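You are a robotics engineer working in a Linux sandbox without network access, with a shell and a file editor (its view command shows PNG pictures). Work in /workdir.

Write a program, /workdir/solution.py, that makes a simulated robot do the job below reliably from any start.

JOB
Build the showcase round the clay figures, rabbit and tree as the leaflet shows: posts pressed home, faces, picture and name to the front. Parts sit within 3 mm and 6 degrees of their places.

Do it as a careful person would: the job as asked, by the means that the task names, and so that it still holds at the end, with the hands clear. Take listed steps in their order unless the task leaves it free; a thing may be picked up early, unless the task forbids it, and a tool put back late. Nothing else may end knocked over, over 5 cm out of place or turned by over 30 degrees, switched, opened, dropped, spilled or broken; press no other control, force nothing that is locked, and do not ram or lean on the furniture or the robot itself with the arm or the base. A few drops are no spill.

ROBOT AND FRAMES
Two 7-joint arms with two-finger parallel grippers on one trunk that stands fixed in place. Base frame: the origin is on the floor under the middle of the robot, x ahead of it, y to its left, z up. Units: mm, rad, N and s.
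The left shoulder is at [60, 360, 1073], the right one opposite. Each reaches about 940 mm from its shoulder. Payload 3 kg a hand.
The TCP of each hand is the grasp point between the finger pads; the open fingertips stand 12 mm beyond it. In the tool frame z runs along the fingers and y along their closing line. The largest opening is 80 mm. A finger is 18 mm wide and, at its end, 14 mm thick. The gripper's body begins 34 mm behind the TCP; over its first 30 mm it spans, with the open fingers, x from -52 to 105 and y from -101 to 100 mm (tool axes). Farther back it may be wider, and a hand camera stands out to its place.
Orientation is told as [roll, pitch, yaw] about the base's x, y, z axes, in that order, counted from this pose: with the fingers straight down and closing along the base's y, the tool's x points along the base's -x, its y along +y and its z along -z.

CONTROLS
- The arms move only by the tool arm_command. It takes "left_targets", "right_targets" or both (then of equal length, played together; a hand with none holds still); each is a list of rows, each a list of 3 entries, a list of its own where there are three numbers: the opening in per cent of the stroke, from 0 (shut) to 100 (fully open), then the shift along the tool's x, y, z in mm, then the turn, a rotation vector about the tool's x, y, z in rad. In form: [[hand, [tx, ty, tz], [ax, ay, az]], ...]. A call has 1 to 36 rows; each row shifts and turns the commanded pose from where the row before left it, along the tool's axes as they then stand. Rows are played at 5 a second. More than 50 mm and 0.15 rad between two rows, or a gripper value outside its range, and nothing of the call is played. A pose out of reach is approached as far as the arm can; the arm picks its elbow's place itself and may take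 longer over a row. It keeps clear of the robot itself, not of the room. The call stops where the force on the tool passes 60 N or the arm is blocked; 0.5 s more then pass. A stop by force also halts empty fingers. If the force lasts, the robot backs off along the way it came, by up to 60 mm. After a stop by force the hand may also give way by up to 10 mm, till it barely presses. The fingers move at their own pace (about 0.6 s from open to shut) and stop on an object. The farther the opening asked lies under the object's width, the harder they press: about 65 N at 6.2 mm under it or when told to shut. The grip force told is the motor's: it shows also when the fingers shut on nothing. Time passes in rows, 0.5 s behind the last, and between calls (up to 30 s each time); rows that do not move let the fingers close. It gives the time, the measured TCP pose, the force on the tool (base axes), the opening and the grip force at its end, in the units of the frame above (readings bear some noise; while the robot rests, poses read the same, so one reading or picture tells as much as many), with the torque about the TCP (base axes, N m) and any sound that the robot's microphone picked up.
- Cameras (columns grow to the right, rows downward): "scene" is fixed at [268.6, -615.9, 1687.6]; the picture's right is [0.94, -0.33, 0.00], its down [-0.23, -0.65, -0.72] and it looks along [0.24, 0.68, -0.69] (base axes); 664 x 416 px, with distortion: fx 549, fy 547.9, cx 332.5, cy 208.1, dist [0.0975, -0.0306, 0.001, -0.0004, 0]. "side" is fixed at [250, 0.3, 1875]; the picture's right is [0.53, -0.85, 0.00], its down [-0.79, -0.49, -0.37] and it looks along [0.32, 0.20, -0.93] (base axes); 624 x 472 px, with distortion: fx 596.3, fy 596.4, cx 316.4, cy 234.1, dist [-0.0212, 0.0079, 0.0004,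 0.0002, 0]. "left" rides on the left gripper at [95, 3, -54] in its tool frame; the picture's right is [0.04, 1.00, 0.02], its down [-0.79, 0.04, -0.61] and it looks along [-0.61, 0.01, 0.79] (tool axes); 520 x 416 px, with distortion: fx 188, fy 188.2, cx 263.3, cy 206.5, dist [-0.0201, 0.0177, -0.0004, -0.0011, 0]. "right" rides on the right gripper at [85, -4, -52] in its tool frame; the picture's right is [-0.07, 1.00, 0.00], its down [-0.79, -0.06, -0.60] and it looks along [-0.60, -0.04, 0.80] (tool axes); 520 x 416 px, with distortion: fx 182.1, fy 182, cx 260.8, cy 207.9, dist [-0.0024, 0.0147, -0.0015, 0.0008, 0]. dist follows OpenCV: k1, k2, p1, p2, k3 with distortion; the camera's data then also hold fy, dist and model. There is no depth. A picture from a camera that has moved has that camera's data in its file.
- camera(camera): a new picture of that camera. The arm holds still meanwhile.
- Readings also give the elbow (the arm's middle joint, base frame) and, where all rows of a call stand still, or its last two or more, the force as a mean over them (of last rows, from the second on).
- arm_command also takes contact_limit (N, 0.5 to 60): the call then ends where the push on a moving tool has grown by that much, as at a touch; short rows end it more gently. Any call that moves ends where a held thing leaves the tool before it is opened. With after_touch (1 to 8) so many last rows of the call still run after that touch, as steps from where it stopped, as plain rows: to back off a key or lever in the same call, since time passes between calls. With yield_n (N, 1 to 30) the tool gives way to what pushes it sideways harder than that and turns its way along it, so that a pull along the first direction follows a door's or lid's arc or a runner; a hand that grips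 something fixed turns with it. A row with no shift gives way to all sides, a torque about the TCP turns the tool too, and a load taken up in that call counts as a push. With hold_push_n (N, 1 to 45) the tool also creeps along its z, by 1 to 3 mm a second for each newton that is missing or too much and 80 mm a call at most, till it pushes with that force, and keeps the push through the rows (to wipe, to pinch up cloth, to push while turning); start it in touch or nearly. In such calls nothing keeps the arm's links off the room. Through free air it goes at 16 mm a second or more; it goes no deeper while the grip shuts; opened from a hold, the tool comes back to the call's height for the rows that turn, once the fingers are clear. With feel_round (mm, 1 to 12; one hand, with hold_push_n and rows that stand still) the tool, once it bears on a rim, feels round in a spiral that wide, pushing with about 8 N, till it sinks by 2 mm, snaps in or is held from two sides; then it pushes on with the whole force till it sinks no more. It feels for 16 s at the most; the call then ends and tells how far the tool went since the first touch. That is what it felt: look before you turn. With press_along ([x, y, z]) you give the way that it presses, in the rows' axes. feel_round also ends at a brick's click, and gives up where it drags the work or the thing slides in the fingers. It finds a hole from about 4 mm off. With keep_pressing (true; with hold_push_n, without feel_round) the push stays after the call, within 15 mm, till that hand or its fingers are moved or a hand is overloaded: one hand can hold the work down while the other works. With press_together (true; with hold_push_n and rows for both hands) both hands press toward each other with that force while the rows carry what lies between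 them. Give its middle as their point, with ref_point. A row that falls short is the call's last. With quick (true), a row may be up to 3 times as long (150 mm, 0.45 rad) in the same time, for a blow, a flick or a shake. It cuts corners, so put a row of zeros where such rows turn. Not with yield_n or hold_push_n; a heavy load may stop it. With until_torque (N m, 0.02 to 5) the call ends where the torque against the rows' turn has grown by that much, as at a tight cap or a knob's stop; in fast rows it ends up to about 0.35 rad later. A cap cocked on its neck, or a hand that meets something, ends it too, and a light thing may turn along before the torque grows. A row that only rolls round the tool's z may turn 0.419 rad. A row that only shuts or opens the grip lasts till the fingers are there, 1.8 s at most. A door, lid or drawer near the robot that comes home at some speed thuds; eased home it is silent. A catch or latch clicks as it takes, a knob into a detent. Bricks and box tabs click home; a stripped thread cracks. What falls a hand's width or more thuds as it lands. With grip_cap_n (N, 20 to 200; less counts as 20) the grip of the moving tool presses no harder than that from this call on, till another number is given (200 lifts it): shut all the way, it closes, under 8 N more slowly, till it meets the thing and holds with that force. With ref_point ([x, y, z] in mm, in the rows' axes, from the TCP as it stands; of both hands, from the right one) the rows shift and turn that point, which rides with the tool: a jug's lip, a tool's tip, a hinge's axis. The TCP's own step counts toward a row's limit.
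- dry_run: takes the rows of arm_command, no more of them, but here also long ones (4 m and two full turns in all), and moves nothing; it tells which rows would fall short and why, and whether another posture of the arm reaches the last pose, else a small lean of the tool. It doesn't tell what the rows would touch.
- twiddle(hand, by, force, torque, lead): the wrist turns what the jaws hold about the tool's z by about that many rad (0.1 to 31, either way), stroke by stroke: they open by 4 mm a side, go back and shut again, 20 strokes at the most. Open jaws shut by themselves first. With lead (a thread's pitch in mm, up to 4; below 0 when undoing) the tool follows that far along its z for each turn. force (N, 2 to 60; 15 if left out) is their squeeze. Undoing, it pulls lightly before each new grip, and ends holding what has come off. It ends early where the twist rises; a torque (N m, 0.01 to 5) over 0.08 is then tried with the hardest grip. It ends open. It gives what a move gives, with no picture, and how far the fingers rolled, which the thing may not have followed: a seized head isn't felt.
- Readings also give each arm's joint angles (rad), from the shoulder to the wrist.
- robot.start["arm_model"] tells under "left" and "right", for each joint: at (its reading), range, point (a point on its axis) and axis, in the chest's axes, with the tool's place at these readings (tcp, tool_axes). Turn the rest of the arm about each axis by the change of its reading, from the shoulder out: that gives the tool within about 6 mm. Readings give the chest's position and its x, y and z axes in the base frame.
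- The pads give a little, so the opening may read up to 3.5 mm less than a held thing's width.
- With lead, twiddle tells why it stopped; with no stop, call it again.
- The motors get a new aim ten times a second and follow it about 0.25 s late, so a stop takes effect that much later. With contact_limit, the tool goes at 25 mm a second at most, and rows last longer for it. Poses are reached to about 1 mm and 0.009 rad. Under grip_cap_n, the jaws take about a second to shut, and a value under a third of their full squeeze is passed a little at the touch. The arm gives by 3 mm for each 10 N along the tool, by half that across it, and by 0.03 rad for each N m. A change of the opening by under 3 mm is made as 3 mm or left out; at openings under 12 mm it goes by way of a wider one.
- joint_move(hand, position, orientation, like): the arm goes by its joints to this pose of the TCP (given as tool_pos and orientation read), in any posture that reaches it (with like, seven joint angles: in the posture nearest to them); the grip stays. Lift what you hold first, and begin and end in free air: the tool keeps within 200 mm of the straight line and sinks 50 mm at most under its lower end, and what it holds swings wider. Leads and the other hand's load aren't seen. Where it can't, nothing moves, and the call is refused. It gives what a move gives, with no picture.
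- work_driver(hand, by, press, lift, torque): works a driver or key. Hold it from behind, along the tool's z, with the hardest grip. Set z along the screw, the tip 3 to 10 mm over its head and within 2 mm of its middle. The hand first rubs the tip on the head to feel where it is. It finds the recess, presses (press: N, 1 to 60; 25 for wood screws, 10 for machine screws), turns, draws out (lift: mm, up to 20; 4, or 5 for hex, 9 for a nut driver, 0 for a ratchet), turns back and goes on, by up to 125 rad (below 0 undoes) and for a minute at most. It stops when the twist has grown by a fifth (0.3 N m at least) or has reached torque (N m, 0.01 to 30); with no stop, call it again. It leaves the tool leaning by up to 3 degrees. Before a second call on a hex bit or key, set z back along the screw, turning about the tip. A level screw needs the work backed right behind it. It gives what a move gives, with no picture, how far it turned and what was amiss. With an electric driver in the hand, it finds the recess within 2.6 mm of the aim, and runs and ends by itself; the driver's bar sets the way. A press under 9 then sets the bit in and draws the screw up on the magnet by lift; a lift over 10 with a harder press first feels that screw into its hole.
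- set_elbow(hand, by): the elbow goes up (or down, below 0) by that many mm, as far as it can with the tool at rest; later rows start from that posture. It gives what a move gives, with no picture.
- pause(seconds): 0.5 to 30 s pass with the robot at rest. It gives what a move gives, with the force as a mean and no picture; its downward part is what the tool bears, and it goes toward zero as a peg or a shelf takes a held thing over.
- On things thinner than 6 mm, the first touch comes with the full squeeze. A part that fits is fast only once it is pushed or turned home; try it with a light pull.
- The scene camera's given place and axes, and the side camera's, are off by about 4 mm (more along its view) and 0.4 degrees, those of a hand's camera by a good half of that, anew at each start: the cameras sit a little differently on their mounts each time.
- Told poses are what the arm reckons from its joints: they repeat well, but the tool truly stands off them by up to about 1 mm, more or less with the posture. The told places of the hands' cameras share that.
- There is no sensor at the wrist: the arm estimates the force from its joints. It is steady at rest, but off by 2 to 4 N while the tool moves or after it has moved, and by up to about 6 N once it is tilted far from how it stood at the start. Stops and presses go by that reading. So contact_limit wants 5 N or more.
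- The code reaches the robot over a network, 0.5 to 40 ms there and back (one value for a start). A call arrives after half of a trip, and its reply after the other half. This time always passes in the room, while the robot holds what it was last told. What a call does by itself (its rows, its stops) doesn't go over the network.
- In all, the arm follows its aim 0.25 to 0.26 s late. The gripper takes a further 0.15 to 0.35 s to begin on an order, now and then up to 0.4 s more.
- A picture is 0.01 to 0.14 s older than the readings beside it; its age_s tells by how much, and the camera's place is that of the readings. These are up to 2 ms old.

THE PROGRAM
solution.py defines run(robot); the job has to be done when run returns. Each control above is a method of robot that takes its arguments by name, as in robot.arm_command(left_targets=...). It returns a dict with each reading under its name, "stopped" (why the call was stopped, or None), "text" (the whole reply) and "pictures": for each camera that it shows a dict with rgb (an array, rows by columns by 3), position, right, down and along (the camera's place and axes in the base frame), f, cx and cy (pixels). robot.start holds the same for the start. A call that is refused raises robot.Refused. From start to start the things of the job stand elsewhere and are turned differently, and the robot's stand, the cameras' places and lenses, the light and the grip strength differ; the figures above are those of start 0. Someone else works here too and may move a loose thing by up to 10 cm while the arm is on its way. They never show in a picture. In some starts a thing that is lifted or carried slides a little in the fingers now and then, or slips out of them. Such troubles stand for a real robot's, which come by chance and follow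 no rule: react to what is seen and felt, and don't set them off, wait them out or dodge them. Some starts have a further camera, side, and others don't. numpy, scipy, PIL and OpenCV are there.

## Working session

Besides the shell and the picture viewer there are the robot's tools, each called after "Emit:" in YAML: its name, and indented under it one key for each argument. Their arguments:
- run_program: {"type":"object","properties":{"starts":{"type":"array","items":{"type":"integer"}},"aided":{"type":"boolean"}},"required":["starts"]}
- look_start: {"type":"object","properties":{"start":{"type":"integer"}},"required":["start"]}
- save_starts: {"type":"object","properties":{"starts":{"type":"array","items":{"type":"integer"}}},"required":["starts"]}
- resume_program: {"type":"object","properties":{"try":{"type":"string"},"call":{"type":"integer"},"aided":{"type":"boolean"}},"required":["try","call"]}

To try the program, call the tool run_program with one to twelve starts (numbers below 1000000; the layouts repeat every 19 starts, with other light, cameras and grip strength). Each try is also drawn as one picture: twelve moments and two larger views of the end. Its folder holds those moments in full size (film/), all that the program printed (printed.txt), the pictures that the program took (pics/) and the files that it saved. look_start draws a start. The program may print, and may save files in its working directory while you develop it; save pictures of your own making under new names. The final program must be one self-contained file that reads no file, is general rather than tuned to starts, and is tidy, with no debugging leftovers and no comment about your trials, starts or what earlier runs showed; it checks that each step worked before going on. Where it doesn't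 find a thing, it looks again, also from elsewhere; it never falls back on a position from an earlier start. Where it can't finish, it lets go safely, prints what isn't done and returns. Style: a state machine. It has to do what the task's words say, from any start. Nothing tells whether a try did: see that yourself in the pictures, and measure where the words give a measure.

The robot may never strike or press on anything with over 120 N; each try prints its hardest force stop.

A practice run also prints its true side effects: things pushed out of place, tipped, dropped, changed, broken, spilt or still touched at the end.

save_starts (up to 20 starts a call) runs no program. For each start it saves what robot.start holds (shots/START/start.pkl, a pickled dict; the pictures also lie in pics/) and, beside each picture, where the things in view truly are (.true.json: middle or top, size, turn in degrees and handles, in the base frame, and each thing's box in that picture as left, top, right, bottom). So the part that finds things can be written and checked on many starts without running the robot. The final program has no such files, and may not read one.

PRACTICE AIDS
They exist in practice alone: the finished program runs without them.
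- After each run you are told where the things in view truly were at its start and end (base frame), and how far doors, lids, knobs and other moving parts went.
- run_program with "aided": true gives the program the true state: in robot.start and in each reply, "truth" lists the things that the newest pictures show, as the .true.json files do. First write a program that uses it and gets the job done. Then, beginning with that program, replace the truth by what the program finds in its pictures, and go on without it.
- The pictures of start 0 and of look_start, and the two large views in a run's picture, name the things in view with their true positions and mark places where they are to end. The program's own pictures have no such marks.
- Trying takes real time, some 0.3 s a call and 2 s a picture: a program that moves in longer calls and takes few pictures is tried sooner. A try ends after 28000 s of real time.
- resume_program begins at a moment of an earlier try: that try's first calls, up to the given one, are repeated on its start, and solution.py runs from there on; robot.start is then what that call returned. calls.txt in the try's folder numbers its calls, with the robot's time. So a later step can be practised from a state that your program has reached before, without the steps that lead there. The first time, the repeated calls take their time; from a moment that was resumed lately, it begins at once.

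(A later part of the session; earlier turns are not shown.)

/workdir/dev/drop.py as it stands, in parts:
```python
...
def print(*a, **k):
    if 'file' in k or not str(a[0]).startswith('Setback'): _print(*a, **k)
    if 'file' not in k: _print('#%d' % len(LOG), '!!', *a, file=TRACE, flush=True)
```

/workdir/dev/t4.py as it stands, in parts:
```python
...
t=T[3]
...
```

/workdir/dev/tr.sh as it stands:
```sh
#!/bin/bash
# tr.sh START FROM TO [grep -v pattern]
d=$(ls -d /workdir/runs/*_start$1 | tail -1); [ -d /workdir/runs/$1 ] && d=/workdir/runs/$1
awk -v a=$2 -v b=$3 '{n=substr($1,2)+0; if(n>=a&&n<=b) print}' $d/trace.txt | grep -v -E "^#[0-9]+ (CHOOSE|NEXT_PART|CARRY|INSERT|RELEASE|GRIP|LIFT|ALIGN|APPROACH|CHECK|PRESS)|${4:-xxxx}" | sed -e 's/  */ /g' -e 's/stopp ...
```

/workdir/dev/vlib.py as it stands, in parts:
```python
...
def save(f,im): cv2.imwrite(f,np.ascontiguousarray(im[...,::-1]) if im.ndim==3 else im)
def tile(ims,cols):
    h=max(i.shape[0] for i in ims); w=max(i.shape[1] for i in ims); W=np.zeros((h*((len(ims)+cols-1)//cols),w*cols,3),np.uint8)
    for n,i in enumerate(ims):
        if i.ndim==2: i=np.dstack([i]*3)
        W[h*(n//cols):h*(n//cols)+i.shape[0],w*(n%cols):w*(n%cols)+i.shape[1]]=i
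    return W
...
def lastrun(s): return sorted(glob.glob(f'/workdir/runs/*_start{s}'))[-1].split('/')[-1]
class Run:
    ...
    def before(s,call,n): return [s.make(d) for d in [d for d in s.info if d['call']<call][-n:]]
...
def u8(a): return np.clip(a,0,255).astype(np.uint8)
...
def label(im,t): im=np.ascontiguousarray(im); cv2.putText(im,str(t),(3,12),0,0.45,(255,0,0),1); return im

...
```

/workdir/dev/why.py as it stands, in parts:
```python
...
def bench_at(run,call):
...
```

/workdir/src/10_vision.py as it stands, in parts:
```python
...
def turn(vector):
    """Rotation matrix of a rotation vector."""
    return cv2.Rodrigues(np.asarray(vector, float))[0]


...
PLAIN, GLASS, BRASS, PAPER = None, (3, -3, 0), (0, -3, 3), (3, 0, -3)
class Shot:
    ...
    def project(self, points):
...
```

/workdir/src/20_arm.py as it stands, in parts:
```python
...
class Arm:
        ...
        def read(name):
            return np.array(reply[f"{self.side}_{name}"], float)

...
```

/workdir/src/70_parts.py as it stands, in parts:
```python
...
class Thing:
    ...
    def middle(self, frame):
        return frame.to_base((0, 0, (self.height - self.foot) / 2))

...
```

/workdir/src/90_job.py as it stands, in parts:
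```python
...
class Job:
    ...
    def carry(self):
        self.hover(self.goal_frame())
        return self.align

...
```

```bash
cd /workdir && export OMP_NUM_THREADS=1; python dev/why.py 353 516 30; python dev/why.py 354 492 30; python dev/why.py 351 278 40; dev/tr.sh 351 193 280
```

```text
name plate [251.08  67.29   4.8 ] mid [238.1   67.9    4.35] axis [-1.    0.05 -0.03] up in own [ 0.05 -1.   -0.03]
r [  0.83 -16.47  17.63] y0 p0.75 fits lean 0.86 room -40.2 [  0  10   0  85  52   0 128] pt [ -70   70 -191] {}
l [  0.83 -16.47  17.63] y0 p0.75 fits lean 0.86 twist {}
r [  0.83 -16.47  17.21] y0 p0.90 fits lean 0.71 room -13.0 [  0  10   0  85  52   0 128] pt [ -70   70 -152] {}
l [  0.83 -16.47  17.21] y0 p0.90 fits lean 0.71 twist {}
r [  0.83 -16.47  16.44] y0 p1.05 fits lean 0.56 room -1.2 [205 135   0  85  15   0  14] pt [ -9 -50  12] {}
l [  0.83 -16.47  16.44] y0 p1.05 fits lean 0.56 twist {}
r [  0.83 -16.47  15.36] y0 p1.20 fits lean 0.41 room -1.3 [205 135   0  85  15   0  14] pt [ -9 -50  12] {}
l [  0.83 -16.47  15.36] y0 p1.20 fits lean 0.41 twist {}
r [  0.83 -16.47  11.46] y0 p1.57 fits lean 0.06 room -1.2 [205 135   0  85  15   0  14] pt [ -9 -50  12] {}
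l [  0.83 -16.47  11.46] y0 p1.57 fits lean 0.06 twist {}
r [  0.83 -16.47  14.54] y0 p1.85 fits lean 0.25 room -3.8 [650 350   0 300 300   0  50] pt [104 -20 -46] {}
l [  0.83 -16.47  14.54] y0 p1.85 fits lean 0.25 twist {}
r [  0.83 -16.47  16.5 ] y180 p-2.10 fits lean 0.50 room -1.2 [205 135   0  85  15   0  14] pt [ 0 50 12] {}
l [  0.83 -16.47  16.5 ] y180 p-2.10 fits lean 0.50 slack {}
r [  0.83 -16.47  14.54] y180 p-1.85 fits lean 0.25 twist {}
l [  0.83 -16.47  14.54] y180 p-1.85 fits lean 0.25 slack {}
r [  0.83 -16.47  11.46] y180 p-1.57 fits lean 0.06 twist {}
l [  0.83 -16.47  11.46] y180 p-1.57 fits lean 0.06 slack {}
r [  0.83 -16.47  15.36] y180 p-1.20 fits lean 0.41 twist {}
l [  0.83 -16.47  15.36] y180 p-1.20 fits lean 0.41 slack {}
r [  0.83 -19.47  17.63] y0 p0.75 fits lean 0.86 room -40.0 [  0  10   0  85  52   0 128] pt [ -70   70 -191] {}
l [  0.83 -19.47  17.63] y0 p0.75 fits lean 0.86 twist {}
r [  0.83 -19.47  17.21] y0 p0.90 fits lean 0.71 room -13.1 [  0  10   0  85  52   0 128] pt [ -70   70 -152] {}
l [  0.83 -19.47  17.21] y0 p0.90 fits lean 0.71 twist {}
r [  0.83 -19.47  16.44] y0 p1.05 fits lean 0.56 room -1.1 [205 135   0  85  15   0  14] pt [ -9 -50  12] {}
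l [  0.83 -19.47  16.44] y0 p1.05 fits lean 0.56 twist {}
r [  0.83 -19.47  15.36] y0 p1.20 fits lean 0.41 room -1.1 [205 135   0  85  15   0  14] pt [ -9 -50  12] {}
l [  0.83 -19.47  15.36] y0 p1.20 fits lean 0.41 twist {}
r [  0.83 -19.47  11.46] y0 p1.57 fits lean 0.06 room -0.6 [205 135   0  85  15   0  14] pt [ -9 -50  12] {}
l [  0.83 -19.47  11.46] y0 p1.57 fits lean 0.06 twist {}
name plate [208.64 118.81   6.79] mid [208.4  106.01   4.53] axis [-0.02 -0.98 -0.17] up in own [ 0.   -0.98 -0.17]
r [  0.05 -12.76  15.62] y0 p0.90 fits lean 0.85 ok {'room': 27, 'twist': 5}
l [  0.05 -12.76  15.62] y0 p0.90 fits lean 0.85 slack {}
r [  0.05 -14.46  14.55] y0 p1.05 fits lean 0.70 ok {'room': 24, 'slack': 3, 'twist': 5}
l [  0.05 -14.46  14.55] y0 p1.05 fits lean 0.70 slack {}
r [  0.06 -16.25  13.14] y0 p1.20 fits lean 0.55 ok {'room': 22, 'slack': 5, 'twist': 5}
l [  0.06 -16.25  13.14] y0 p1.20 fits lean 0.55 slack {}
r [  0.06 -16.25   9.22] y0 p1.57 fits lean 0.18 room 0.6 [205 135   0  85  15   0  14] pt [  9 -50  12] {}
l [  0.06 -16.25   9.22] y0 p1.57 fits lean 0.18 slack {}
r [  0.04 -10.42  13.35] y0 p1.85 fits lean 0.10 leaflet -9 {}
l [  0.04 -10.42  13.35] y0 p1.85 fits lean 0.10 slack {}
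r [  0.04 -12.31  14.98] y180 p-2.10 fits lean 0.35 ok {'lean': 26, 'twist': 3, 'room': 3}
l [  0.04 -12.31  14.98] y180 p-2.10 fits lean 0.35 slack {}
r [  0.04 -10.42  13.35] y180 p-1.85 fits lean 0.10 ok {'lean': 26, 'twist': 3, 'room': 3}
l [  0.04 -10.42  13.35] y180 p-1.85 fits lean 0.10 slack {}
r [  0.06 -16.25   9.22] y180 p-1.57 fits lean 0.18 room 0.6 [205 135   0  85  15   0  14] pt [-9 50 12] {}
l [  0.06 -16.25   9.22] y180 p-1.57 fits lean 0.18 slack {}
r [  0.06 -16.25  13.14] y180 p-1.20 fits lean 0.55 room -9.4 [210 -30   0  50  40   0  10] pt [104 -20 -46] {}
l [  0.06 -16.25  13.14] y180 p-1.20 fits lean 0.55 slack {}
r [  0.04 -12.85  16.13] y0 p0.90 fits lean 0.85 ok {'room': 27, 'twist': 5}
l [  0.04 -12.85  16.13] y0 p0.90 fits lean 0.85 slack {}
r [  0.04 -13.02  15.33] y0 p1.05 fits lean 0.70 ok {'room': 25, 'slack': 2, 'twist': 5}
l [  0.04 -13.02  15.33] y0 p1.05 fits lean 0.70 slack {}
r [  0.05 -16.54  13.62] y0 p1.20 fits lean 0.55 ok {'room': 22, 'slack': 5, 'twist': 5}
l [  0.05 -16.54  13.62] y0 p1.20 fits lean 0.55 slack {}
r [  0.06 -19.25   9.22] y0 p1.57 fits lean 0.18 room 1.0 [205 135   0  85  15   0  14] pt [  9 -50  12] {}
l [  0.06 -19.25   9.22] y0 p1.57 fits lean 0.18 slack {}
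r [  0.03 -10.51  13.86] y0 p1.85 fits lean 0.10 leaflet -9 {}
l [  0.03 -10.51  13.86] y0 p1.85 fits lean 0.10 slack {}
r [  0.03 -12.4   15.49] y180 p-2.10 fits lean 0.35 ok {'lean': 26, 'twist': 3, 'room': 3}
l [  0.03 -12.4   15.49] y180 p-2.10 fits lean 0.35 slack {}
purple figure [  39.61 -135.36    2.92] mid [  -0.38 -135.08    1.72] axis [-1.    0.01 -0.03] up in own [ 0.59 -0.81 -0.03]
r [ 3.55 -4.34 60.82] y0 p1.05 fits lean 0.82 room -27.2 [  0 310   0 900 500   0 -12] pt [-9 32 12] {}
l [ 3.55 -4.34 60.82] y0 p1.05 fits lean 0.82 twist {}
r [ 3.55 -4.34 60.82] y0 p1.20 fits lean 0.74 room -26.6 [  0 310   0 900 500   0 -12] pt [-9 32 12] {}
l [ 3.55 -4.34 60.82] y0 p1.20 fits lean 0.74 twist {}
r [ 3.55 -4.34 60.82] y0 p1.57 fits lean 0.63 room -23.0 [  0 310   0 900 500   0 -12] pt [-9 32 12] {}
l [ 3.55 -4.34 60.82] y0 p1.57 fits lean 0.63 twist {}
r [ 3.55 -4.34 60.82] y0 p1.85 fits lean 0.67 room -25.3 [  0 310   0 900 500   0 -12] pt [ 9 32 12] {}
l [ 3.55 -4.34 60.82] y0 p1.85 fits lean 0.67 twist {}
r [ 3.55 -4.34 60.82] y7 p0.90 fits lean 0.84 room -22.3 [  0 310   0 900 500   0 -12] pt [-9 32 12] {}
l [ 3.55 -4.34 60.82] y7 p0.90 fits lean 0.84 twist {}
r [ 3.55 -4.34 60.82] y7 p1.05 fits lean 0.73 room -22.3 [  0 310   0 900 500   0 -12] pt [-9 32 12] {}
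l [ 3.55 -4.34 60.82] y7 p1.05 fits lean 0.73 twist {}
r [ 3.55 -4.34 60.82] y7 p1.20 fits lean 0.63 room -21.6 [  0 310   0 900 500   0 -12] pt [-9 32 12] {}
l [ 3.55 -4.34 60.82] y7 p1.20 fits lean 0.63 twist {}
r [ 3.55 -4.34 60.82] y7 p1.57 fits lean 0.50 room -17.7 [  0 310   0 900 500   0 -12] pt [-9 32 12] {}
l [ 3.55 -4.34 60.82] y7 p1.57 fits lean 0.50 twist {}
r [ 3.55 -4.34 60.82] y7 p1.85 fits lean 0.55 room -20.3 [  0 310   0 900 500   0 -12] pt [ 9 32 12] {}
l [ 3.55 -4.34 60.82] y7 p1.85 fits lean 0.55 twist {}
r [ 3.55 -4.34 60.82] y14 p0.90 fits lean 0.78 room -16.5 [  0 310   0 900 500   0 -12] pt [-9 32 12] {}
l [ 3.55 -4.34 60.82] y14 p0.90 fits lean 0.78 twist {}
r [ 3.55 -4.34 60.82] y14 p1.05 fits lean 0.65 room -16.4 [  0 310   0 900 500   0 -12] pt [-9 32 12] {}
l [ 3.55 -4.34 60.82] y14 p1.05 fits lean 0.65 twist {}
r [ 3.55 -4.34 60.82] y14 p1.20 fits lean 0.54 room -15.7 [  0 310   0 900 500   0 -12] pt [-9 32 12] {}
l [ 3.55 -4.34 60.82] y14 p1.20 fits lean 0.54 twist {}
r [ 3.55 -4.34 60.82] y14 p1.57 fits lean 0.37 room -11.5 [  0 310   0 900 500   0 -12] pt [-9 32 12] {}
l [ 3.55 -4.34 60.82] y14 p1.57 fits lean 0.37 twist {}
r [ 3.55 -4.34 60.82] y14 p1.85 fits lean 0.44 room -14.4 [  0 310   0 900 500   0 -12] pt [ 9 32 12] {}
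l [ 3.55 -4.34 60.82] y14 p1.85 fits lean 0.44 twist {}
r [ 3.55 -4.34 60.82] y22 p0.75 fits lean 0.88 room -9.2 [  0 310   0 900 500   0 -12] pt [-9 32 12] {}
l [ 3.55 -4.34 60.82] y22 p0.75 fits lean 0.88 twist {}
r [ 3.55 -4.34 60.82] y22 p0.90 fits lean 0.73 room -9.8 [  0 310   0 900 500   0 -12] pt [-9 32 12] {}
l [ 3.55 -4.34 60.82] y22 p0.90 fits lean 0.73 twist {}
r [ 3.55 -4.34 60.82] y22 p1.05 fits lean 0.60 room -9.7 [  0 310   0 900 500   0 -12] pt [-9 32 12] {}
l [ 3.55 -4.34 60.82] y22 p1.05 fits lean 0.60 twist {}
r [ 3.55 -4.34 60.82] y22 p1.20 fits lean 0.46 room -9.0 [  0 310   0 900 500   0 -12] pt [-9 32 12] {}
l [ 3.55 -4.34 60.82] y22 p1.20 fits lean 0.46 twist {}
r [ 3.55 -4.34 60.82] y22 p1.57 fits lean 0.24 room -4.5 [  0 310   0 900 500   0 -12] pt [-9 32 12] {}
l [ 3.55 -4.34 60.82] y22 p1.57 fits lean 0.24 twist {}
r [ 3.55 -4.34 60.82] y22 p1.85 fits lean 0.34 room -7.6 [  0 310   0 900 500   0 -12] pt [ 9 32 12] {}
l [ 3.55 -4.34 60.82] y22 p1.85 fits lean 0.34 twist {}
#193 !! Setback: the left arm did not get there (dropped purple figure)
#193 RECOVER 
#196 REVIEW 
#200 measure plinth 2 s0.77 (-0.0 -0.5 -0.2) y-0.1 t0.0 d0.3 | true (-0.3 0.5 -0.6) y-0 t0
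#200 measure rabbit 2 s0.65 (44.4 -13.3 16.9) y-1.1 t0.0 d0.5 | true (44.5 -13.2 16.8) y-0 t0
#200 measure tree 2 s0.63 (44.9 32.1 16.9) y-1.9 t0.0 d0.9 | true (45.0 32.4 16.8) y157 t0
#200 measure pink figure 2 s0.65 (-42.5 1.8 16.9) y0.3 t0.0 d0.5 | true (-42.2 2.4 16.7) y-0 t0
#200 SCAN 
#204 unwind left [-2.4 -0.41 1.96 2.04 0.47 0.99 -0.67] [-0.27 0.17 -0.09 2.06 0.02 0.91 -0.36]
#208 search purple figure s0.00 None cpu 0.4
#208 search purple figure lying s0.66 (-231.6 -81.1 13.5) y-172.4 t103.8 cpu 14.1 | LIES t105 err [-0.1 0.1 -1.6]
#208 INSPECT purple figure t=413
#216 fallen purple figure 4 s0.69 (-230.6 -81.6 15.7) y-171.8 t104.8 d2.3 | LIES t105 err [-0.3 0. -0.2]
#217 plan left [ 2.78 -3.22 59.77] yaw 218 pitch -1.57 goal (39.8 -135.0 6.0) y94.3 t95.7 room [1.84 3.39] slack [489. 383.] twist [ 0.95 -0.1 ]
#222 opening 23.8 of 24.4 force 20
#225 held purple figure s0.63 shift [-0.41 0.45 0.37] turn [ 0.51 -0.14 1.01] (-230.0 -80.3 59.2) y-172.7 t105.0 | LIES t105 err [-0.1 0.4 -0.4]
#225 opening 23.8 of 24.4 force 19
#226 !! Setback: the left arm did not get there (it fell short)
#226 RECOVER 
#230 play 7.0 h3.56 [-233.06 -141.36 7.82] F [1.2 0.1 0.1] g 23.8 
#231 play 7.0 h-0.34 [-232.9 -141.17 3.59] F [-0.3 0.2 4.9] g 23.8 
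#234 REVIEW 
#238 measure plinth 2 s0.77 (0.1 -0.3 0.0) y-0.1 t0.0 d0.2 | true (-0.3 0.5 -0.6) y-0 t0
#238 measure rabbit 2 s0.67 (44.5 -13.2 17.0) y-0.5 t0.0 d0.4 | true (44.5 -13.2 16.8) y-0 t0
#238 measure tree 2 s0.63 (45.0 32.1 17.0) y-3.0 t0.0 d0.9 | true (45.0 32.4 16.8) y157 t0
#238 measure pink figure 2 s0.65 (-42.3 1.9 17.0) y0.7 t0.0 d0.4 | true (-42.2 2.4 16.7) y-0 t0
#238 SCAN 
#242 search purple figure s0.00 None cpu 0.4
#242 search purple figure lying s0.65 (-231.0 -81.0 15.5) y-172.5 t104.2 cpu 13.8 | LIES t105 err [ 0.2 -0.3 -0.1]
#242 INSPECT purple figure t=498
#250 fallen purple figure 4 s0.69 (-230.4 -81.9 16.1) y-171.9 t104.9 d1.1 | LIES t105 err [-0.5 -0.1 0.1]
#251 dry left [ 1. -0.25 -1.18 2.88 -0.59 0.42 -1.9 ] left hand would fall short: row 14, 15 (row 14: joint 4 at its end (1 is at the shoulder); short
#253 plan right [ 2.63 -3.04 59.83] yaw 38 pitch 1.57 goal (39.8 -135.0 6.0) y94.2 t95.7 room [1.85 2.82] slack [ 28. 130.] twist [1.38 0.05]
#259 opening 24.0 of 24.4 force 18
#262 held purple figure s0.48 shift [ 0.46 -0.09 0.04] turn [0.14 1.09 1.3 ] (-230.5 -81.5 60.5) y-171.9 t106.0 | LIES t105 err [0. 0.6 0.3]
#262 opening 24.0 of 24.4 force 19
#263 opening 24.0 of 24.4 force 19
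#264 held purple figure s0.53 shift [-0.16 -0.2 -0.5 ] turn [ 0.3 -2.7 1.06] (39.9 -135.9 32.1) y91.1 t92.9 | LIES t94 err [0.7 0.6 0.3]
#266 play 7.0 h4.29 [ -20.38 -134.91 10.18] F [ 1.1 -0.1 0.9] g 24.0 
#267 play 7.0 h1.19 [ -20.38 -134.46 6.81] F [ 1.4 -1.2 5.6] g 24.0 
#278 measure plinth 4 s0.79 (0.1 -0.8 0.0) y-0.1 t0.0 d0.4 | true (-0.3 0.2 -0.7) y-0 t0
#278 fallen purple figure 4 s0.64 (39.6 -135.4 2.9) y90.9 t91.7 d2.8 | LIES t92 err [-0.3 -0.1 0.2]
#278 !! Setback: there is no room to take the purple figure
#278 RECOVER 
```

```bash
cd /workdir && export OMP_NUM_THREADS=1
dev/tr.sh 353 497 517; dev/tr.sh 354 473 493; dev/tr.sh 351 599 655
cat > /tmp/a.py <<'E'
__name__='x'
exec(open('/workdir/dev/why.py').read())
ims=[]
for s,c in ((353,516),(354,492),(351,620),(351,680)):
    R,b,p=bench_at(s,c); F=b.arm.board.carry(p.frame)
    for sh in R.before(c,4):
        m=sh.project(p.middle(F)).astype(int); im=u8(sh.rgb)[max(m[1]-42,0):m[1]+42,max(m[0]-48,0):m[0]+48]
        ims.append(label(cv2.resize(im,None,fx=3,fy=3,interpolation=cv2.INTER_CUBIC),s))
save('/workdir/v/a.png',tile(ims,4))
m=R.start['arm_model']['left']; print(m['range'],m['at']); P=np.array(m['point']); print(np.linalg.norm(P[3]-P[0]),np.linalg.norm(P[4]-P[3]),np.linalg.norm(P[4]-P[0]))
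for q in (2.665,2.8,2.9,3.0,3.07):
    print(q,np.linalg.norm(P[3]+turn(np.array(m['axis'][3])*(q-m['at'][3]))@(P[4]-P[3])-P[0]))
E
python /tmp/a.py
```

```text
#497 !! Setback: the right arm did not get there (dropped name plate)
#497 RECOVER 
#500 REVIEW 
#504 measure plinth 2 s0.38 (0.2 0.3 -0.5) y0.0 t0.0 d0.5 | true (-0.4 0.2 0.6) y0 t0
#504 SCAN 
#508 search name plate s0.33 (91.5 -91.2 0.1) y-0.3 t0.0 cpu 6.4 | LIES t90 err [-119.8 169.4 10. ]
#508 search name plate lying s0.56 (250.2 67.3 4.1) y87.8 t85.8 cpu 6.8 | LIES t90 err [-0.4 1.3 2.4]
#508 INSPECT name plate t=988
#516 fallen name plate 4 s0.60 (251.1 67.3 4.8) y87.4 t91.9 d1.0 front 0.48 | LIES t90 err [-0.4 0.5 1.7]
#516 !! Setback: there is no room to take the name plate
#516 RECOVER 
#473 !! Setback: the right arm did not get there (dropped name plate)
#473 RECOVER 
#476 REVIEW 
#480 measure plinth 2 s0.38 (0.8 5.9 -0.6) y-0.9 t0.0 d0.6 | true (0.4 6.1 0.3) y-1 t0
#480 search plinth s0.38 (-0.8 -94.1 -0.6) y-0.9 t0.0 cpu 31.5 | true (0.4 6.1 0.3) y-1 t0
#480 measure plinth 2 s0.38 (-0.8 -94.0 -0.9) y-0.9 t0.0 d0.3 | true (0.4 6.1 0.3) y-1 t0
#480 SCAN 
#484 search name plate s0.38 (207.8 103.2 0.3) y177.8 t0.1 cpu 6.6 | LIES t90 err [-2.7 0.4 10.4]
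#484 search name plate lying s0.49 (208.9 92.1 2.4) y2.4 t71.9 cpu 6.5 | LIES t90 err [-1.8 -0.7 3.9]
#484 INSPECT name plate t=1002
#492 fallen name plate 4 s0.46 (208.2 93.2 2.3) y-1.1 t80.0 d1.3 front -0.16 | LIES t90 err [-0.2 -0.6 2.1]
#492 !! Setback: there is no room to take the name plate
#492 RECOVER 
#599 !! Setback: the left arm did not get there (dropped name plate)
#599 RECOVER 
#602 REVIEW 
#606 measure plinth 2 s0.59 (-0.6 0.5 -0.1) y-0.3 t0.0 d0.1 | true (-1.3 0.8 -0.6) y-0 t0
#606 SCAN 
#611 search name plate s0.58 (204.0 58.8 8.2) y5.3 t0.0 cpu 6.1 | LIES t90 err [4. 3. 3.1]
#611 search name plate lying s0.72 (206.4 39.1 21.1) y6.3 t77.9 cpu 6.2 | LIES t90 err [-2.1 0.5 5.4]
#611 INSPECT name plate t=1429
#619 fallen name plate 4 s0.73 (209.2 41.9 20.6) y8.5 t92.2 d3.7 front -0.16 | LIES t90 err [ 1.1 -0.8 2.1]
#620 plan right [ 0. -3. 16.51] yaw 180 pitch -1.20 goal (215.0 -45.0 10.0) y0.0 t0.0 room [7.61 4.71] slack [163. 271.] twist [-0.98 1.98]
#623 play 7.0 [207.41 51.76 29.75] F [0.6 0.7 1.2] g 68.9 stop 8 
#624 play 7.0 [207.31 51.79 29.53] F [0.9 1.3 0.9] g 69.1 stop 3 
#624 !! Setback: the fingers met something beside the name plate
#624 RECOVER 
#627 REVIEW 
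#631 measure plinth 2 s0.57 (-0.9 0.5 0.1) y-0.3 t0.0 d0.2 | true (-1.4 0.4 -0.7) y-0 t0
#631 SCAN 
#635 search name plate s0.60 (202.8 58.4 8.1) y6.7 t0.0 cpu 7.4 | LIES t90 err [3.4 2.9 2.9]
#635 search name plate lying s0.72 (206.2 37.8 22.8) y7.8 t78.3 cpu 6.8 | LIES t90 err [-3.4 -0.3 7. ]
#635 INSPECT name plate t=1483
#643 fallen name plate 4 s0.72 (208.6 41.7 20.4) y9.5 t90.9 d4.8 front -0.16 | LIES t90 err [ 0.7 -1.2 2.1]
#644 plan right [ 0. -3. 16.51] yaw 180 pitch -1.20 goal (215.0 -45.0 10.0) y0.0 t0.0 room [6.87 4.71] slack [166. 271.] twist [-0.97 1.98]
#647 play 7.0 [207.68 51.92 24.75] F [2. 1.4 0.9] g 69.1 stop 9 
#648 play 7.0 [207.62 52.16 24.54] F [1.7 1.4 0.9] g 69.1 stop 4 
#650 opening 54.3 of 55.2 force 29
#653 held name plate s0.54 shift [ 3.38 -0.68 8.49] turn [-0. 11.31 0. ] (204.3 65.5 49.7) y-170.5 t77.8 | LIES t90 err [-2.6 -1.7 -1.2]
#653 !! Setback: the name plate has slid in the fingers
#653 RECOVER 
[[-2.86234, 2.86234], [-1.72788, 1.72788], [-2.86234, 2.86234], [0.10472, 3.03687], [-2.86234, 2.86234], [-0.57596, 3.12414], [-3.64774, 2.07694]] [-0.33266, -0.45989, 0.03683, 2.54975, 0.0185, 1.05121, -0.3091]
326.617788860313 392.71018576044094 367.73845325176427
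2.665 332.1867193645081
2.8 289.418251455024
2.9 257.1450491446443
3.0 224.56687083153267
3.07 201.71183504360624
```

View /workdir/v/a.png

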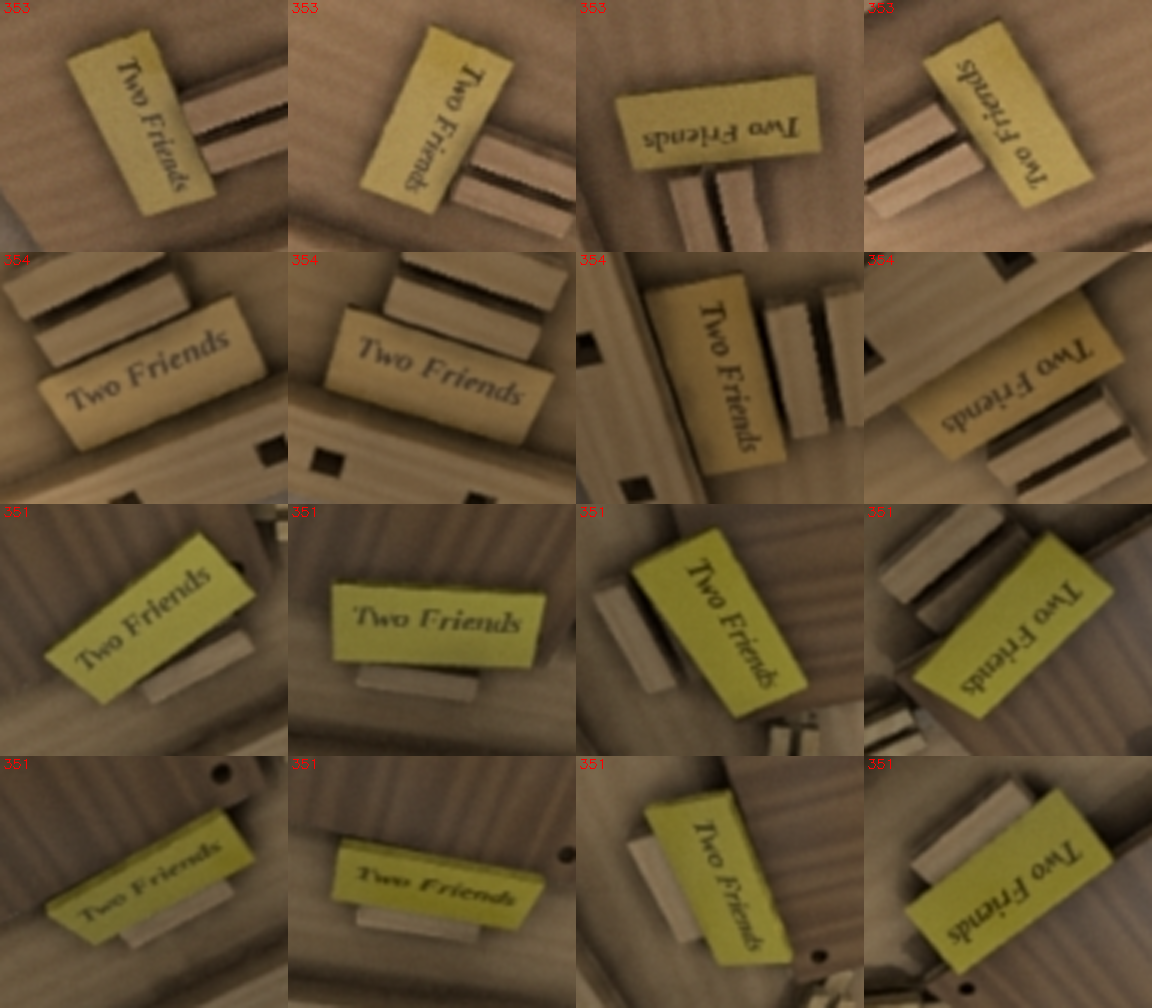

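```bash
cd /workdir && export OMP_NUM_THREADS=1
for s in 343 357; do echo == $s; grep -E "!!|DROP" runs/020_start$s/trace.txt | cut -c1-120 | sed 's/!! Setback: //' | awk '{k=$0; sub(/^#[0-9]+ /,"",k); if(k!=p) print; p=k}'; done; dev/tr.sh 351 369 512 "measure|search post s" | cut -c1-130
cat > /tmp/a.py <<'E'
__name__='x'
exec(open('/workdir/dev/why.py').read())
import re
ims=[]
for s in (342,351,343,357):
    tr=open(f'/workdir/runs/{lastrun(s)}/trace.txt').read(); C=[int(c) for c in re.findall(r'#(\d+) +fallen post 4',tr)]
    for c in C[:1] if s!=351 else [512]:
        R,b,p=bench_at(s,c); 
        T=[t for t in R.before(c,1)[0].truth if 'post' in t['name'] and t['tilt']>20]
        if not T: continue
        for sh in R.before(c,4):
            m=sh.project(np.array(T[0]['centre'])).astype(int); im=u8(sh.rgb)[max(m[1]-60,0):m[1]+60,max(m[0]-75,0):m[0]+75]
            ims.append(label(cv2.resize(im,None,fx=2,fy=2,interpolation=cv2.INTER_CUBIC),s))
save('/workdir/v/a.png',tile(ims,4))
E
python /tmp/a.py
```

```text
== 343
#87    DROP tree [ 43.    31.76 180.15] thud
#88 the left arm did not get there (dropped tree)
#112 there is no room to take the tree
#142 the fingers met something beside the tree
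#191 the tree was not found
#216 there is no room to take the tree
#248 !! SKIP tree
#311    DROP purple figure [-173.43  -42.46  188.4 ] thud
#312 the left arm did not get there (dropped purple figure)
#339 there is no room to take the purple figure
#438 !! SKIP purple figure
#457    DROP post [ 76.75  60.52 238.39] thud
#458 the right arm did not get there (dropped post)
#477 there is no room to take the post
#530 the post has slid in the fingers
#762 the post slipped out of the fingers
#781 there is no room to take the post
#788 !! SKIP post
#829 there is no room to take the post
#912 !! SKIP post
#933    DROP name plate [207.31  42.24 142.37] thud
#934 the right arm did not get there (dropped name plate)
#957 the name plate was not found
#1048 !! SKIP name plate
#1049 !! The showcase is built.
#1049 !! cpu 1012 calls 1049 shots 364
== 357
#47    DROP tree [-145.08  -49.98  179.6 ] thud
#48 the left arm did not get there (dropped tree)
#192    DROP purple figure [-84.51 104.73 189.73] thud
#193 the right arm did not get there (dropped purple figure)
#257 the post has slid in the fingers
#324    DROP post [  3.29  -1.94 238.74] thud
#325 the right arm did not get there (dropped post)
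#371 the tree was not found
#513 !! SKIP tree
#599 the post has slid in the fingers
#795 the post was not found
#814 there is no room to take the post
#821 !! SKIP post
#838 the post has slid in the fingers
#927 the plinth seems to have been moved
#969 the post was not found
#988 there is no room to take the post
#1014 !! SKIP post
#1026 there is no room to take the post
#1102 the post was not found
#1109 !! SKIP post
#1125 the fingers met something beside the name plate
#1339 !! SKIP name plate
#1340 !! The showcase is built.
#1340 !! cpu 1264 calls 1340 shots 444
#369 !! Setback: the right arm did not get there (dropped post)
#369 RECOVER 
#372 REVIEW 
#376 SCAN 
#380 search post s0.71 (275.1 137.5 12.2) y-1.2 t0.2 cpu 5.5 | true (274.0 135.1 3.8) y180 t0
#380 search post lying s0.64 (152.8 36.7 17.6) y60.9 t86.9 cpu 19.5 | LIES t70 err [ 4.2 -4.2 -3.8]
#380 INSPECT post t=858
#388 fallen post 4 s0.65 (274.2 135.5 13.8) y0.0 t0.2 d2.5 | true (274.0 135.1 3.8) y180 t0
#389 plan right (0, 0, 78) yaw 0 pitch 0.00 goal (-75.2 -40.5 22.0) y89.9 t0.0 room [ 4.77 13.44] slack [57. 57.] twist [-1.01 0.0
#394 opening 14.9 of 14.7 force 29
#397 held post s0.64 shift [-0.75 -0.03 -0.48] turn [ 0.05 0.18 -0.01] (274.0 135.6 57.6) y0.1 t0.3 | true (274.0 135.1 47.3) y180
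#397 opening 14.9 of 14.7 force 29
#398 opening 14.9 of 14.7 force 29
#399 held post s0.62 shift [-0.12 -0.01 0.01] turn [0. 0.02 0. ] (-75.8 -39.9 60.1) y89.6 t0.2 | true (-75.6 -40.4 49.2) y-90 t0
#401 play 7.0 h13.22 [-74.96 -39.97 113.78] F [ 1.3 0.1 -0.3] g 14.9 
#402 play 15.0 h6.12 [-75.34 -39.21 106.06] F [ 1.9 -0.6 -0.2] g 14.9 stop 9 
#403 play 15.0 h1.02 [-75.1 -39.16 100.52] F [ 0.8 -0.2 1.9] g 14.9 stop 9 
#404 play 15.0 h0.12 [-76.26 -38.89 99.54] F [ 0. -0.3 -0.8] g 14.9 snap stop 7 
#411 SCAN 
#415 search post s0.66 (182.0 135.1 14.4) y-1.1 t0.1 cpu 1.9 | true (181.5 135.4 3.8) y180 t0
#415 search post s0.63 (135.7 135.3 14.1) y0.7 t0.2 cpu 1.8 | true (135.9 135.9 3.7) y180 t0
#415 INSPECT post t=949
#421 plan left (0, 0, 78) yaw 270 pitch 0.00 goal (74.2 59.9 22.0) y-0.3 t0.0 room [24.44 8.55] slack [108. 198.] twist [-0.17 -0.
#426 opening 14.9 of 14.7 force 29
#429 held post s0.67 shift [-0.56 0.05 0.29] turn [-0.01 -0.02 0. ] (136.0 135.3 56.8) y-0.4 t0.1 | true (135.7 135.3 46.2) y180 t
#429 opening 14.9 of 14.7 force 30
#430 opening 14.9 of 14.7 force 29
#431 held post s0.65 shift [-0.35 -0.02 0.14] turn [0. 0. 0.] (75.0 59.5 60.2) y-0.4 t0.1 | true (73.5 59.3 50.5) y180 t0
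#433 play 7.0 h14.56 [ 74.21 60.44 116.58] F [-0.1 0.3 2.3] g 14.9 
#434 play 15.0 h14.76 [ 74.28 60.76 116.8 ] F [-0.4 0.2 2.3] g 14.9 stop 5 
#435 play 15.0 h14.76 [ 74.13 60.57 116.8 ] F [-1. 1. 1.7] g 14.9 stop 6 
#437 play 15.0 h7.06 [ 75.64 60.34 108.43] F [-0.1 1.4 1.2] g 14.9 stop 10
#438 play 15.0 h-0.14 [ 74.84 60.75 100.61] F [-0.3 0.9 1.5] g 14.9 snap stop 9 
#445 SCAN 
#450 INSPECT post t=1024
#455 plan right (0, 0, 78) yaw 90 pitch 0.00 goal (74.4 -39.6 22.0) y-0.3 t0.0 room [ 5.38 14.77] slack [ 34. 138.] twist [0.45 0.
#460 opening 14.9 of 14.7 force 29
#463 held post s0.61 shift [-0.64 -0. -0.06] turn [-0.03 0.01 0.01] (182.3 135.5 56.8) y-0.5 t0.1 | true (182.6 135.1 46.1) y179 t
#463 opening 14.9 of 14.7 force 29
#464 opening 14.9 of 14.7 force 29
#465 held post s0.62 shift [-0.1 0.01 0.07] turn [-0.03 0.16 -0. ] (73.9 -39.9 61.1) y-0.1 t0.1 | true (73.9 -40.4 50.4) y180 t0
#467 play 7.0 h13.35 [ 73.91 -39.54 115.5 ] F [2.4 0.7 0.3] g 14.9 
#468 play 15.0 h-0.15 [ 73.36 -39.53 100.84] F [1.6 0.6 0.2] g 14.9 snap stop 12
#475 SCAN 
#479 search post s0.42 (85.0 -43.0 30.4) y-6.8 t0.1 cpu 2.1 | true (74.1 -39.4 11.3) y180 t0
#483 search post s0.46 (18.3 -139.4 -3.4) y9.0 t0.5 cpu 1.6 | true (74.1 -39.4 11.3) y180 t0
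#487 search post s0.62 (-89.7 -47.4 12.5) y-1.3 t0.2 cpu 1.3 | true (-76.4 -39.1 11.2) y-90 t0
#487 INSPECT post t=1092
#492 search post s0.36 (-88.8 -33.7 33.0) y3.0 t0.2 cpu 0.0 | true (-76.3 -38.8 11.3) y-90 t0
#492 !! Setback: the post was not found
#492 RECOVER 
#495 REVIEW 
#499 SCAN 
#504 search post s0.55 (71.8 -37.6 35.1) y-8.6 t0.2 cpu 5.6 | true (74.1 -39.4 11.3) y180 t0
#504 search post lying s0.64 (159.6 46.4 11.1) y59.4 t83.6 cpu 20.9 | LIES t73 err [ 4.5 -1.6 -5.2]
#504 INSPECT post t=1131
#512 fallen post 4 s0.60 (70.0 87.0 38.2) y63.0 t107.4 d93.9 | LIES t73 err [1.8 1.8 1.3]
#512 !! Setback: there is no room to take the post
#512 RECOVER 
```

View /workdir/v/a.png

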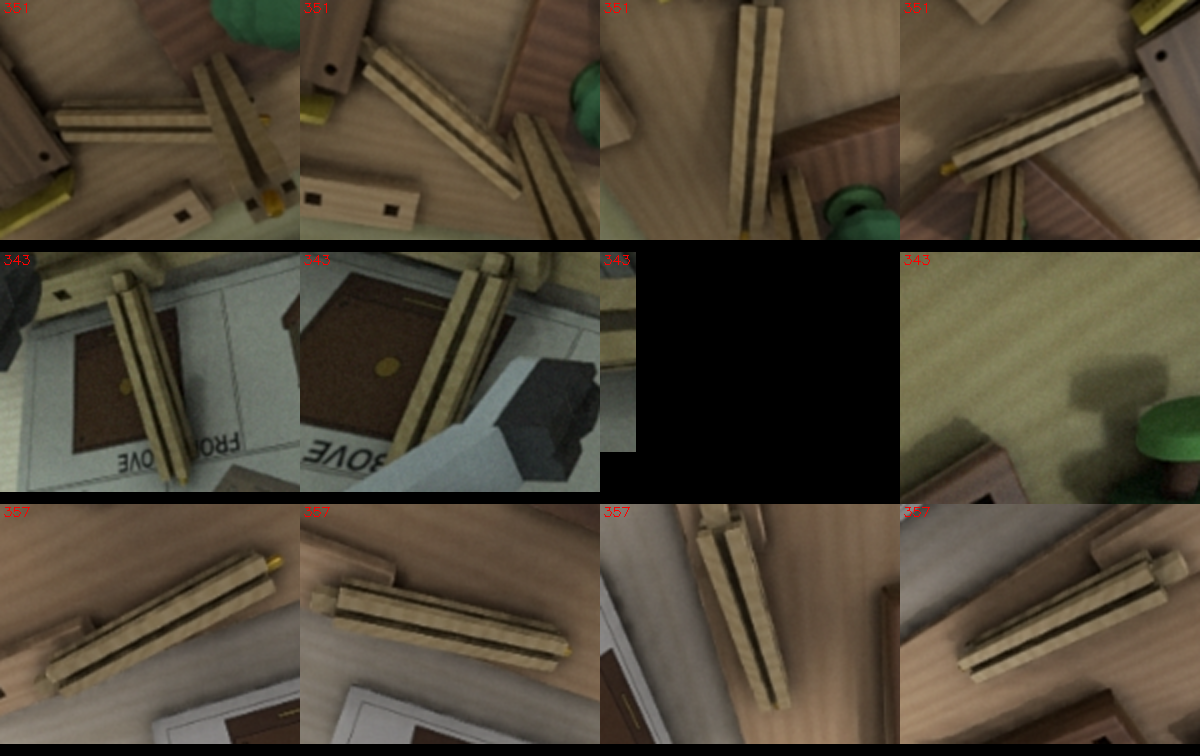

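```bash
cd /workdir
dev/tr.sh 343 88 192 "measure plinth|REVIEW|RECOVER|SCAN|s0.[0-2]" | cut -c1-140; echo ...;  dev/tr.sh 343 312 339 "measure|REVIEW|RECOVER|SCAN|s0.[0-2]" | cut -c1-140; echo ...; dev/tr.sh 343 735 781 "measure plinth|REVIEW|RECOVER|SCAN|s0.[0-2]" | cut -c1-140; echo ...; dev/tr.sh 343 934 958 "measure plinth|REVIEW|RECOVER|SCAN|s0.[0-2]" | cut -c1-140
```

```text
#88 !! Setback: the left arm did not get there (dropped tree)
#95 measure rabbit 2 s0.73 (44.7 -11.7 16.9) y0.9 t0.0 d1.4 | true (44.6 -12.1 17.0) y1 t0
#99 measure pink figure 2 s0.63 (-228.0 -60.3 -0.2) y-52.2 t0.0 d0.4 | true (-228.2 -60.3 0.5) y-52 t0
#99 measure purple figure 2 s0.58 (-189.0 -46.5 -0.1) y170.2 t0.0 d0.4 | true (-189.0 -47.2 0.5) y172 t0
#99 search tree lying s0.35 (-196.1 154.9 -1.6) y85.8 t105.2 cpu 9.4 | LIES t103 err [129.3 378.4 -30.5]
#103 search tree s0.40 (128.1 45.8 -0.0) y-0.7 t0.0 cpu 0.5 | LIES t103 err [-16.1 16. 26.1]
#103 search tree lying s0.47 (167.6 96.2 -7.3) y148.5 t75.8 cpu 5.2 | LIES t103 err [ -2. -3.5 -14.1]
#103 INSPECT tree t=211
#112 fallen tree 4 s0.38 (155.0 99.6 -23.7) y153.8 t60.9 d21.5 | LIES t103 err [ 4.2 2.3 -21.1]
#112 search tree s0.32 (142.3 59.7 -0.1) y4.8 t0.0 cpu 0.2 | LIES t103 err [-2.3 -0.2 25.5]
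#112 search tree lying s0.60 (117.3 29.7 27.2) y-37.1 t103.1 cpu 3.4 | LIES t103 err [ 0.5 -0.7 0. ]
#112 fallen tree 4 s0.60 (117.3 29.7 27.3) y-37.2 t103.1 d0.1 | LIES t103 err [ 0.5 -0.8 0.2]
#112 !! Setback: there is no room to take the tree
#119 measure rabbit 2 s0.65 (44.7 -11.6 17.0) y-0.5 t0.0 d1.5 | true (44.4 -12.6 17.6) y1 t0
#124 measure pink figure 2 s0.63 (-227.9 -60.3 -0.2) y-53.5 t0.0 d0.1 | true (-228.2 -60.3 0.5) y-52 t0
#124 measure purple figure 2 s0.56 (-188.9 -46.6 -0.1) y168.3 t0.0 d0.1 | true (-189.0 -47.2 0.5) y172 t0
#124 search tree lying s0.35 (-197.1 155.5 -1.8) y86.7 t104.6 cpu 9.5 | LIES t103 err [129.3 379.7 -30.3]
#128 search tree s0.40 (128.8 44.7 -0.0) y0.8 t0.0 cpu 0.5 | LIES t103 err [-17.2 15.4 26.1]
#128 search tree lying s0.47 (168.1 95.9 -7.5) y148.1 t75.8 cpu 5.1 | LIES t103 err [ -2.1 -3.7 -14.3]
#128 INSPECT tree t=286
#137 fallen tree 4 s0.40 (155.5 84.8 -9.5) y145.5 t57.7 d17.4 | LIES t103 err [-5.9 8.1 -4.5]
#138 plan right [ 0. 0. 60.] yaw 345 pitch 0.75 goal (44.1 32.2 17.0) y75.0 t0.0 room [ 5.27 11.6 ] slack [243. 262.] twist [ 0.98 -0.47]
#141 play 7.0 [124.61 44.02 41.72] F [-0.7 0.4 0.7] g 41.0 stop 8 
#142 play 7.0 [124.87 44.34 41.14] F [-1.1 0.7 0.5] g 41.0 stop 2 
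#142 !! Setback: the fingers met something beside the tree
#149 measure rabbit 2 s0.64 (44.7 -11.5 17.0) y-0.2 t0.0 d1.5 | true (44.4 -12.6 17.6) y1 t0
#154 measure pink figure 2 s0.65 (-228.1 -60.4 -0.2) y-50.4 t0.1 d0.2 | true (-228.2 -60.3 0.5) y-52 t0
#154 measure purple figure 2 s0.57 (-189.1 -46.7 -0.1) y171.7 t0.0 d0.2 | true (-189.0 -47.2 0.5) y172 t0
#154 search tree lying s0.35 (-196.3 152.1 -5.9) y82.9 t98.7 cpu 9.5 | LIES t114 err [ 137.7 834.6 -217.1]
#166 search tree lying s0.32 (-184.4 154.1 -2.7) y100.2 t80.2 cpu 9.3 | LIES t114 err [ 125.6 822.8 -199.9]
#171 search tree s0.36 (86.5 162.9 -12.0) y-0.5 t0.0 cpu 1.1 | LIES t114 err [ 173.9 84.2 -145.7]
#171 search tree lying s0.32 (66.9 223.3 9.9) y-166.8 t82.7 cpu 8.6 | LIES t114 err [ 194.5 92.8 -161.2]
#175 search tree s0.34 (-36.1 83.0 -0.0) y0.1 t0.0 cpu 1.2 | LIES t115 err [ 163.5 78.2 -132.5]
#175 search tree lying s0.32 (-44.9 118.6 44.5) y-162.4 t88.5 cpu 8.8 | LIES t115 err [ 158.1 74.6 -129.2]
#183 search tree s0.36 (182.8 114.2 -0.0) y0.4 t0.0 cpu 1.0 | LIES t115 err [ 164. 78.7 -133.4]
#183 INSPECT tree t=456
#191 !! Setback: the tree was not found
...
#312 !! Setback: the left arm did not get there (dropped purple figure)
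#323 unwind left [ 1.55 -0.65 -1.75 2.02 -0.73 1.11 0.12] [-0. 0.18 -0.36 2.06 0.09 0.91 -0.41]
#331 search purple figure lying s0.63 (-186.4 -74.6 21.2) y146.0 t112.7 cpu 15.3 | LIES t113 err [ 0.3 1.4 -3.7]
#331 INSPECT purple figure t=826
#339 fallen purple figure 4 s0.67 (-184.5 -75.2 23.8) y146.4 t112.9 d3.4 | LIES t113 err [-0. -0.1 -1.1]
#339 !! Setback: there is no room to take the purple figure
...
#737 play 7.0 h5.75 [226.62 135.26 115.76] F [-0.4 0.5 2.7] g 16.5 
#738 play 7.0 h0.65 [226.17 134.73 110.79] F [-0.9 1.3 1.9] g 16.5 
#745 measure rabbit 2 s0.65 (44.7 -11.5 17.0) y-0.8 t0.0 d1.5 | true (44.4 -12.6 17.6) y1 t0
#745 measure tree 2 s-0.79 (57.2 36.7 17.0) y-1.0 t0.0 d14.3 | LIES t103 err [28.3 70.8 43. ]
#745 measure pink figure 2 s0.60 (-42.2 2.4 17.0) y0.9 t0.0 d0.2 | true (-41.9 1.8 17.6) y-0 t0
#745 measure purple figure 2 s-0.47 (6.0 13.6 17.0) y-15.5 t0.0 d13.3 | LIES t113 err [ 102. -227.9 48.5]
#749 measure post 2 s0.66 (227.1 135.8 14.0) y-5.8 t0.2 d0.6 | true (225.9 134.4 4.9) y-91 t0
#749 measure post 2 s0.60 (226.7 135.5 22.8) y-4.5 t0.2 d1.2 | true (225.9 134.4 4.9) y-91 t0
#749 search post s0.59 (225.5 130.3 22.3) y-2.1 t0.1 cpu 4.9 | true (225.9 134.4 4.9) y-91 t0
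#749 search post lying s0.74 (67.3 23.0 31.2) y69.3 t90.3 cpu 18.6 | LIES t90 err [ 0. -1. 0.7]
#749 INSPECT post t=1951
#753 measure post 2 s0.54 (226.5 135.3 23.4) y-2.7 t0.2 d0.7 | true (225.9 134.4 4.9) y-91 t0
#754 plan right (0, 0, 78) yaw 90 pitch 0.00 goal (75.0 -39.9 22.0) y-0.0 t0.0 room [ 4.85 38.83] slack [180. 245.] twist [0.35 0.01]
#759 opening 16.5 of 16.4 force 61
#760 play 30 h41.11 [226.42 135.34 140.02] F [-0.1 1.1 1.1] g 0.0 stop 9 (right hand): the held thing left the tool; the commanded pose is n
#762 !! Setback: the post slipped out of the fingers
#769 measure rabbit 2 s0.64 (44.6 -11.5 17.0) y-0.5 t0.0 d1.4 | true (44.4 -12.6 17.6) y1 t0
#769 measure tree 2 s-0.79 (46.2 41.1 17.0) y-1.3 t0.0 d9.3 | LIES t103 err [33.7 81.7 43. ]
#769 measure pink figure 2 s0.60 (-42.1 2.3 17.0) y0.7 t0.0 d0.2 | true (-41.9 1.8 17.6) y-0 t0
#769 measure purple figure 2 s-0.47 (5.5 18.3 17.0) y-0.5 t0.0 d17.4 | LIES t113 err [ 106.9 -227.8 48.5]
#773 measure post 2 s0.67 (227.2 135.5 13.9) y-1.8 t0.2 d0.3 | true (226.9 134.5 4.9) y-90 t0
#773 search post s0.60 (226.1 130.9 21.6) y-2.7 t0.1 cpu 5.0 | true (226.9 134.5 4.9) y-90 t0
#773 search post lying s0.74 (66.8 23.3 30.1) y69.4 t89.9 cpu 17.0 | LIES t90 err [ 0.3 -0.5 -0.1]
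#773 search post s0.60 (226.1 130.9 21.6) y-2.7 t0.1 cpu 4.9 | true (226.9 134.5 4.9) y-90 t0
#773 search post lying s0.74 (66.8 23.4 30.1) y69.4 t89.9 cpu 17.7 | LIES t90 err [ 0.3 -0.5 -0.1]
#773 INSPECT post t=2015
#781 fallen post 4 s0.69 (67.0 23.7 30.4) y69.3 t90.0 d0.5 | LIES t90 err [ 0.7 -0.7 0.1]
#781 !! Setback: there is no room to take the post
...
#934 !! Setback: the right arm did not get there (dropped name plate)
#945 search name plate s0.38 (63.7 -1.1 22.6) y65.4 t0.1 cpu 6.4 | LIES t90 err [-32.9 170.3 33.5]
#945 search name plate lying s0.38 (224.8 30.7 7.3) y-0.5 t78.5 cpu 7.1 | LIES t90 err [-0.9 1.9 7.2]
#949 search name plate s0.39 (9.8 37.4 22.0) y159.2 t0.0 cpu 5.9 | LIES t90 err [ 11. 222.2 32.9]
#949 search name plate lying s0.49 (-15.2 -204.7 -4.8) y-0.0 t94.7 cpu 6.5 | LIES t90 err [-221.2 267. -9.1]
#949 INSPECT name plate t=2504
#957 !! Setback: the name plate was not found
```

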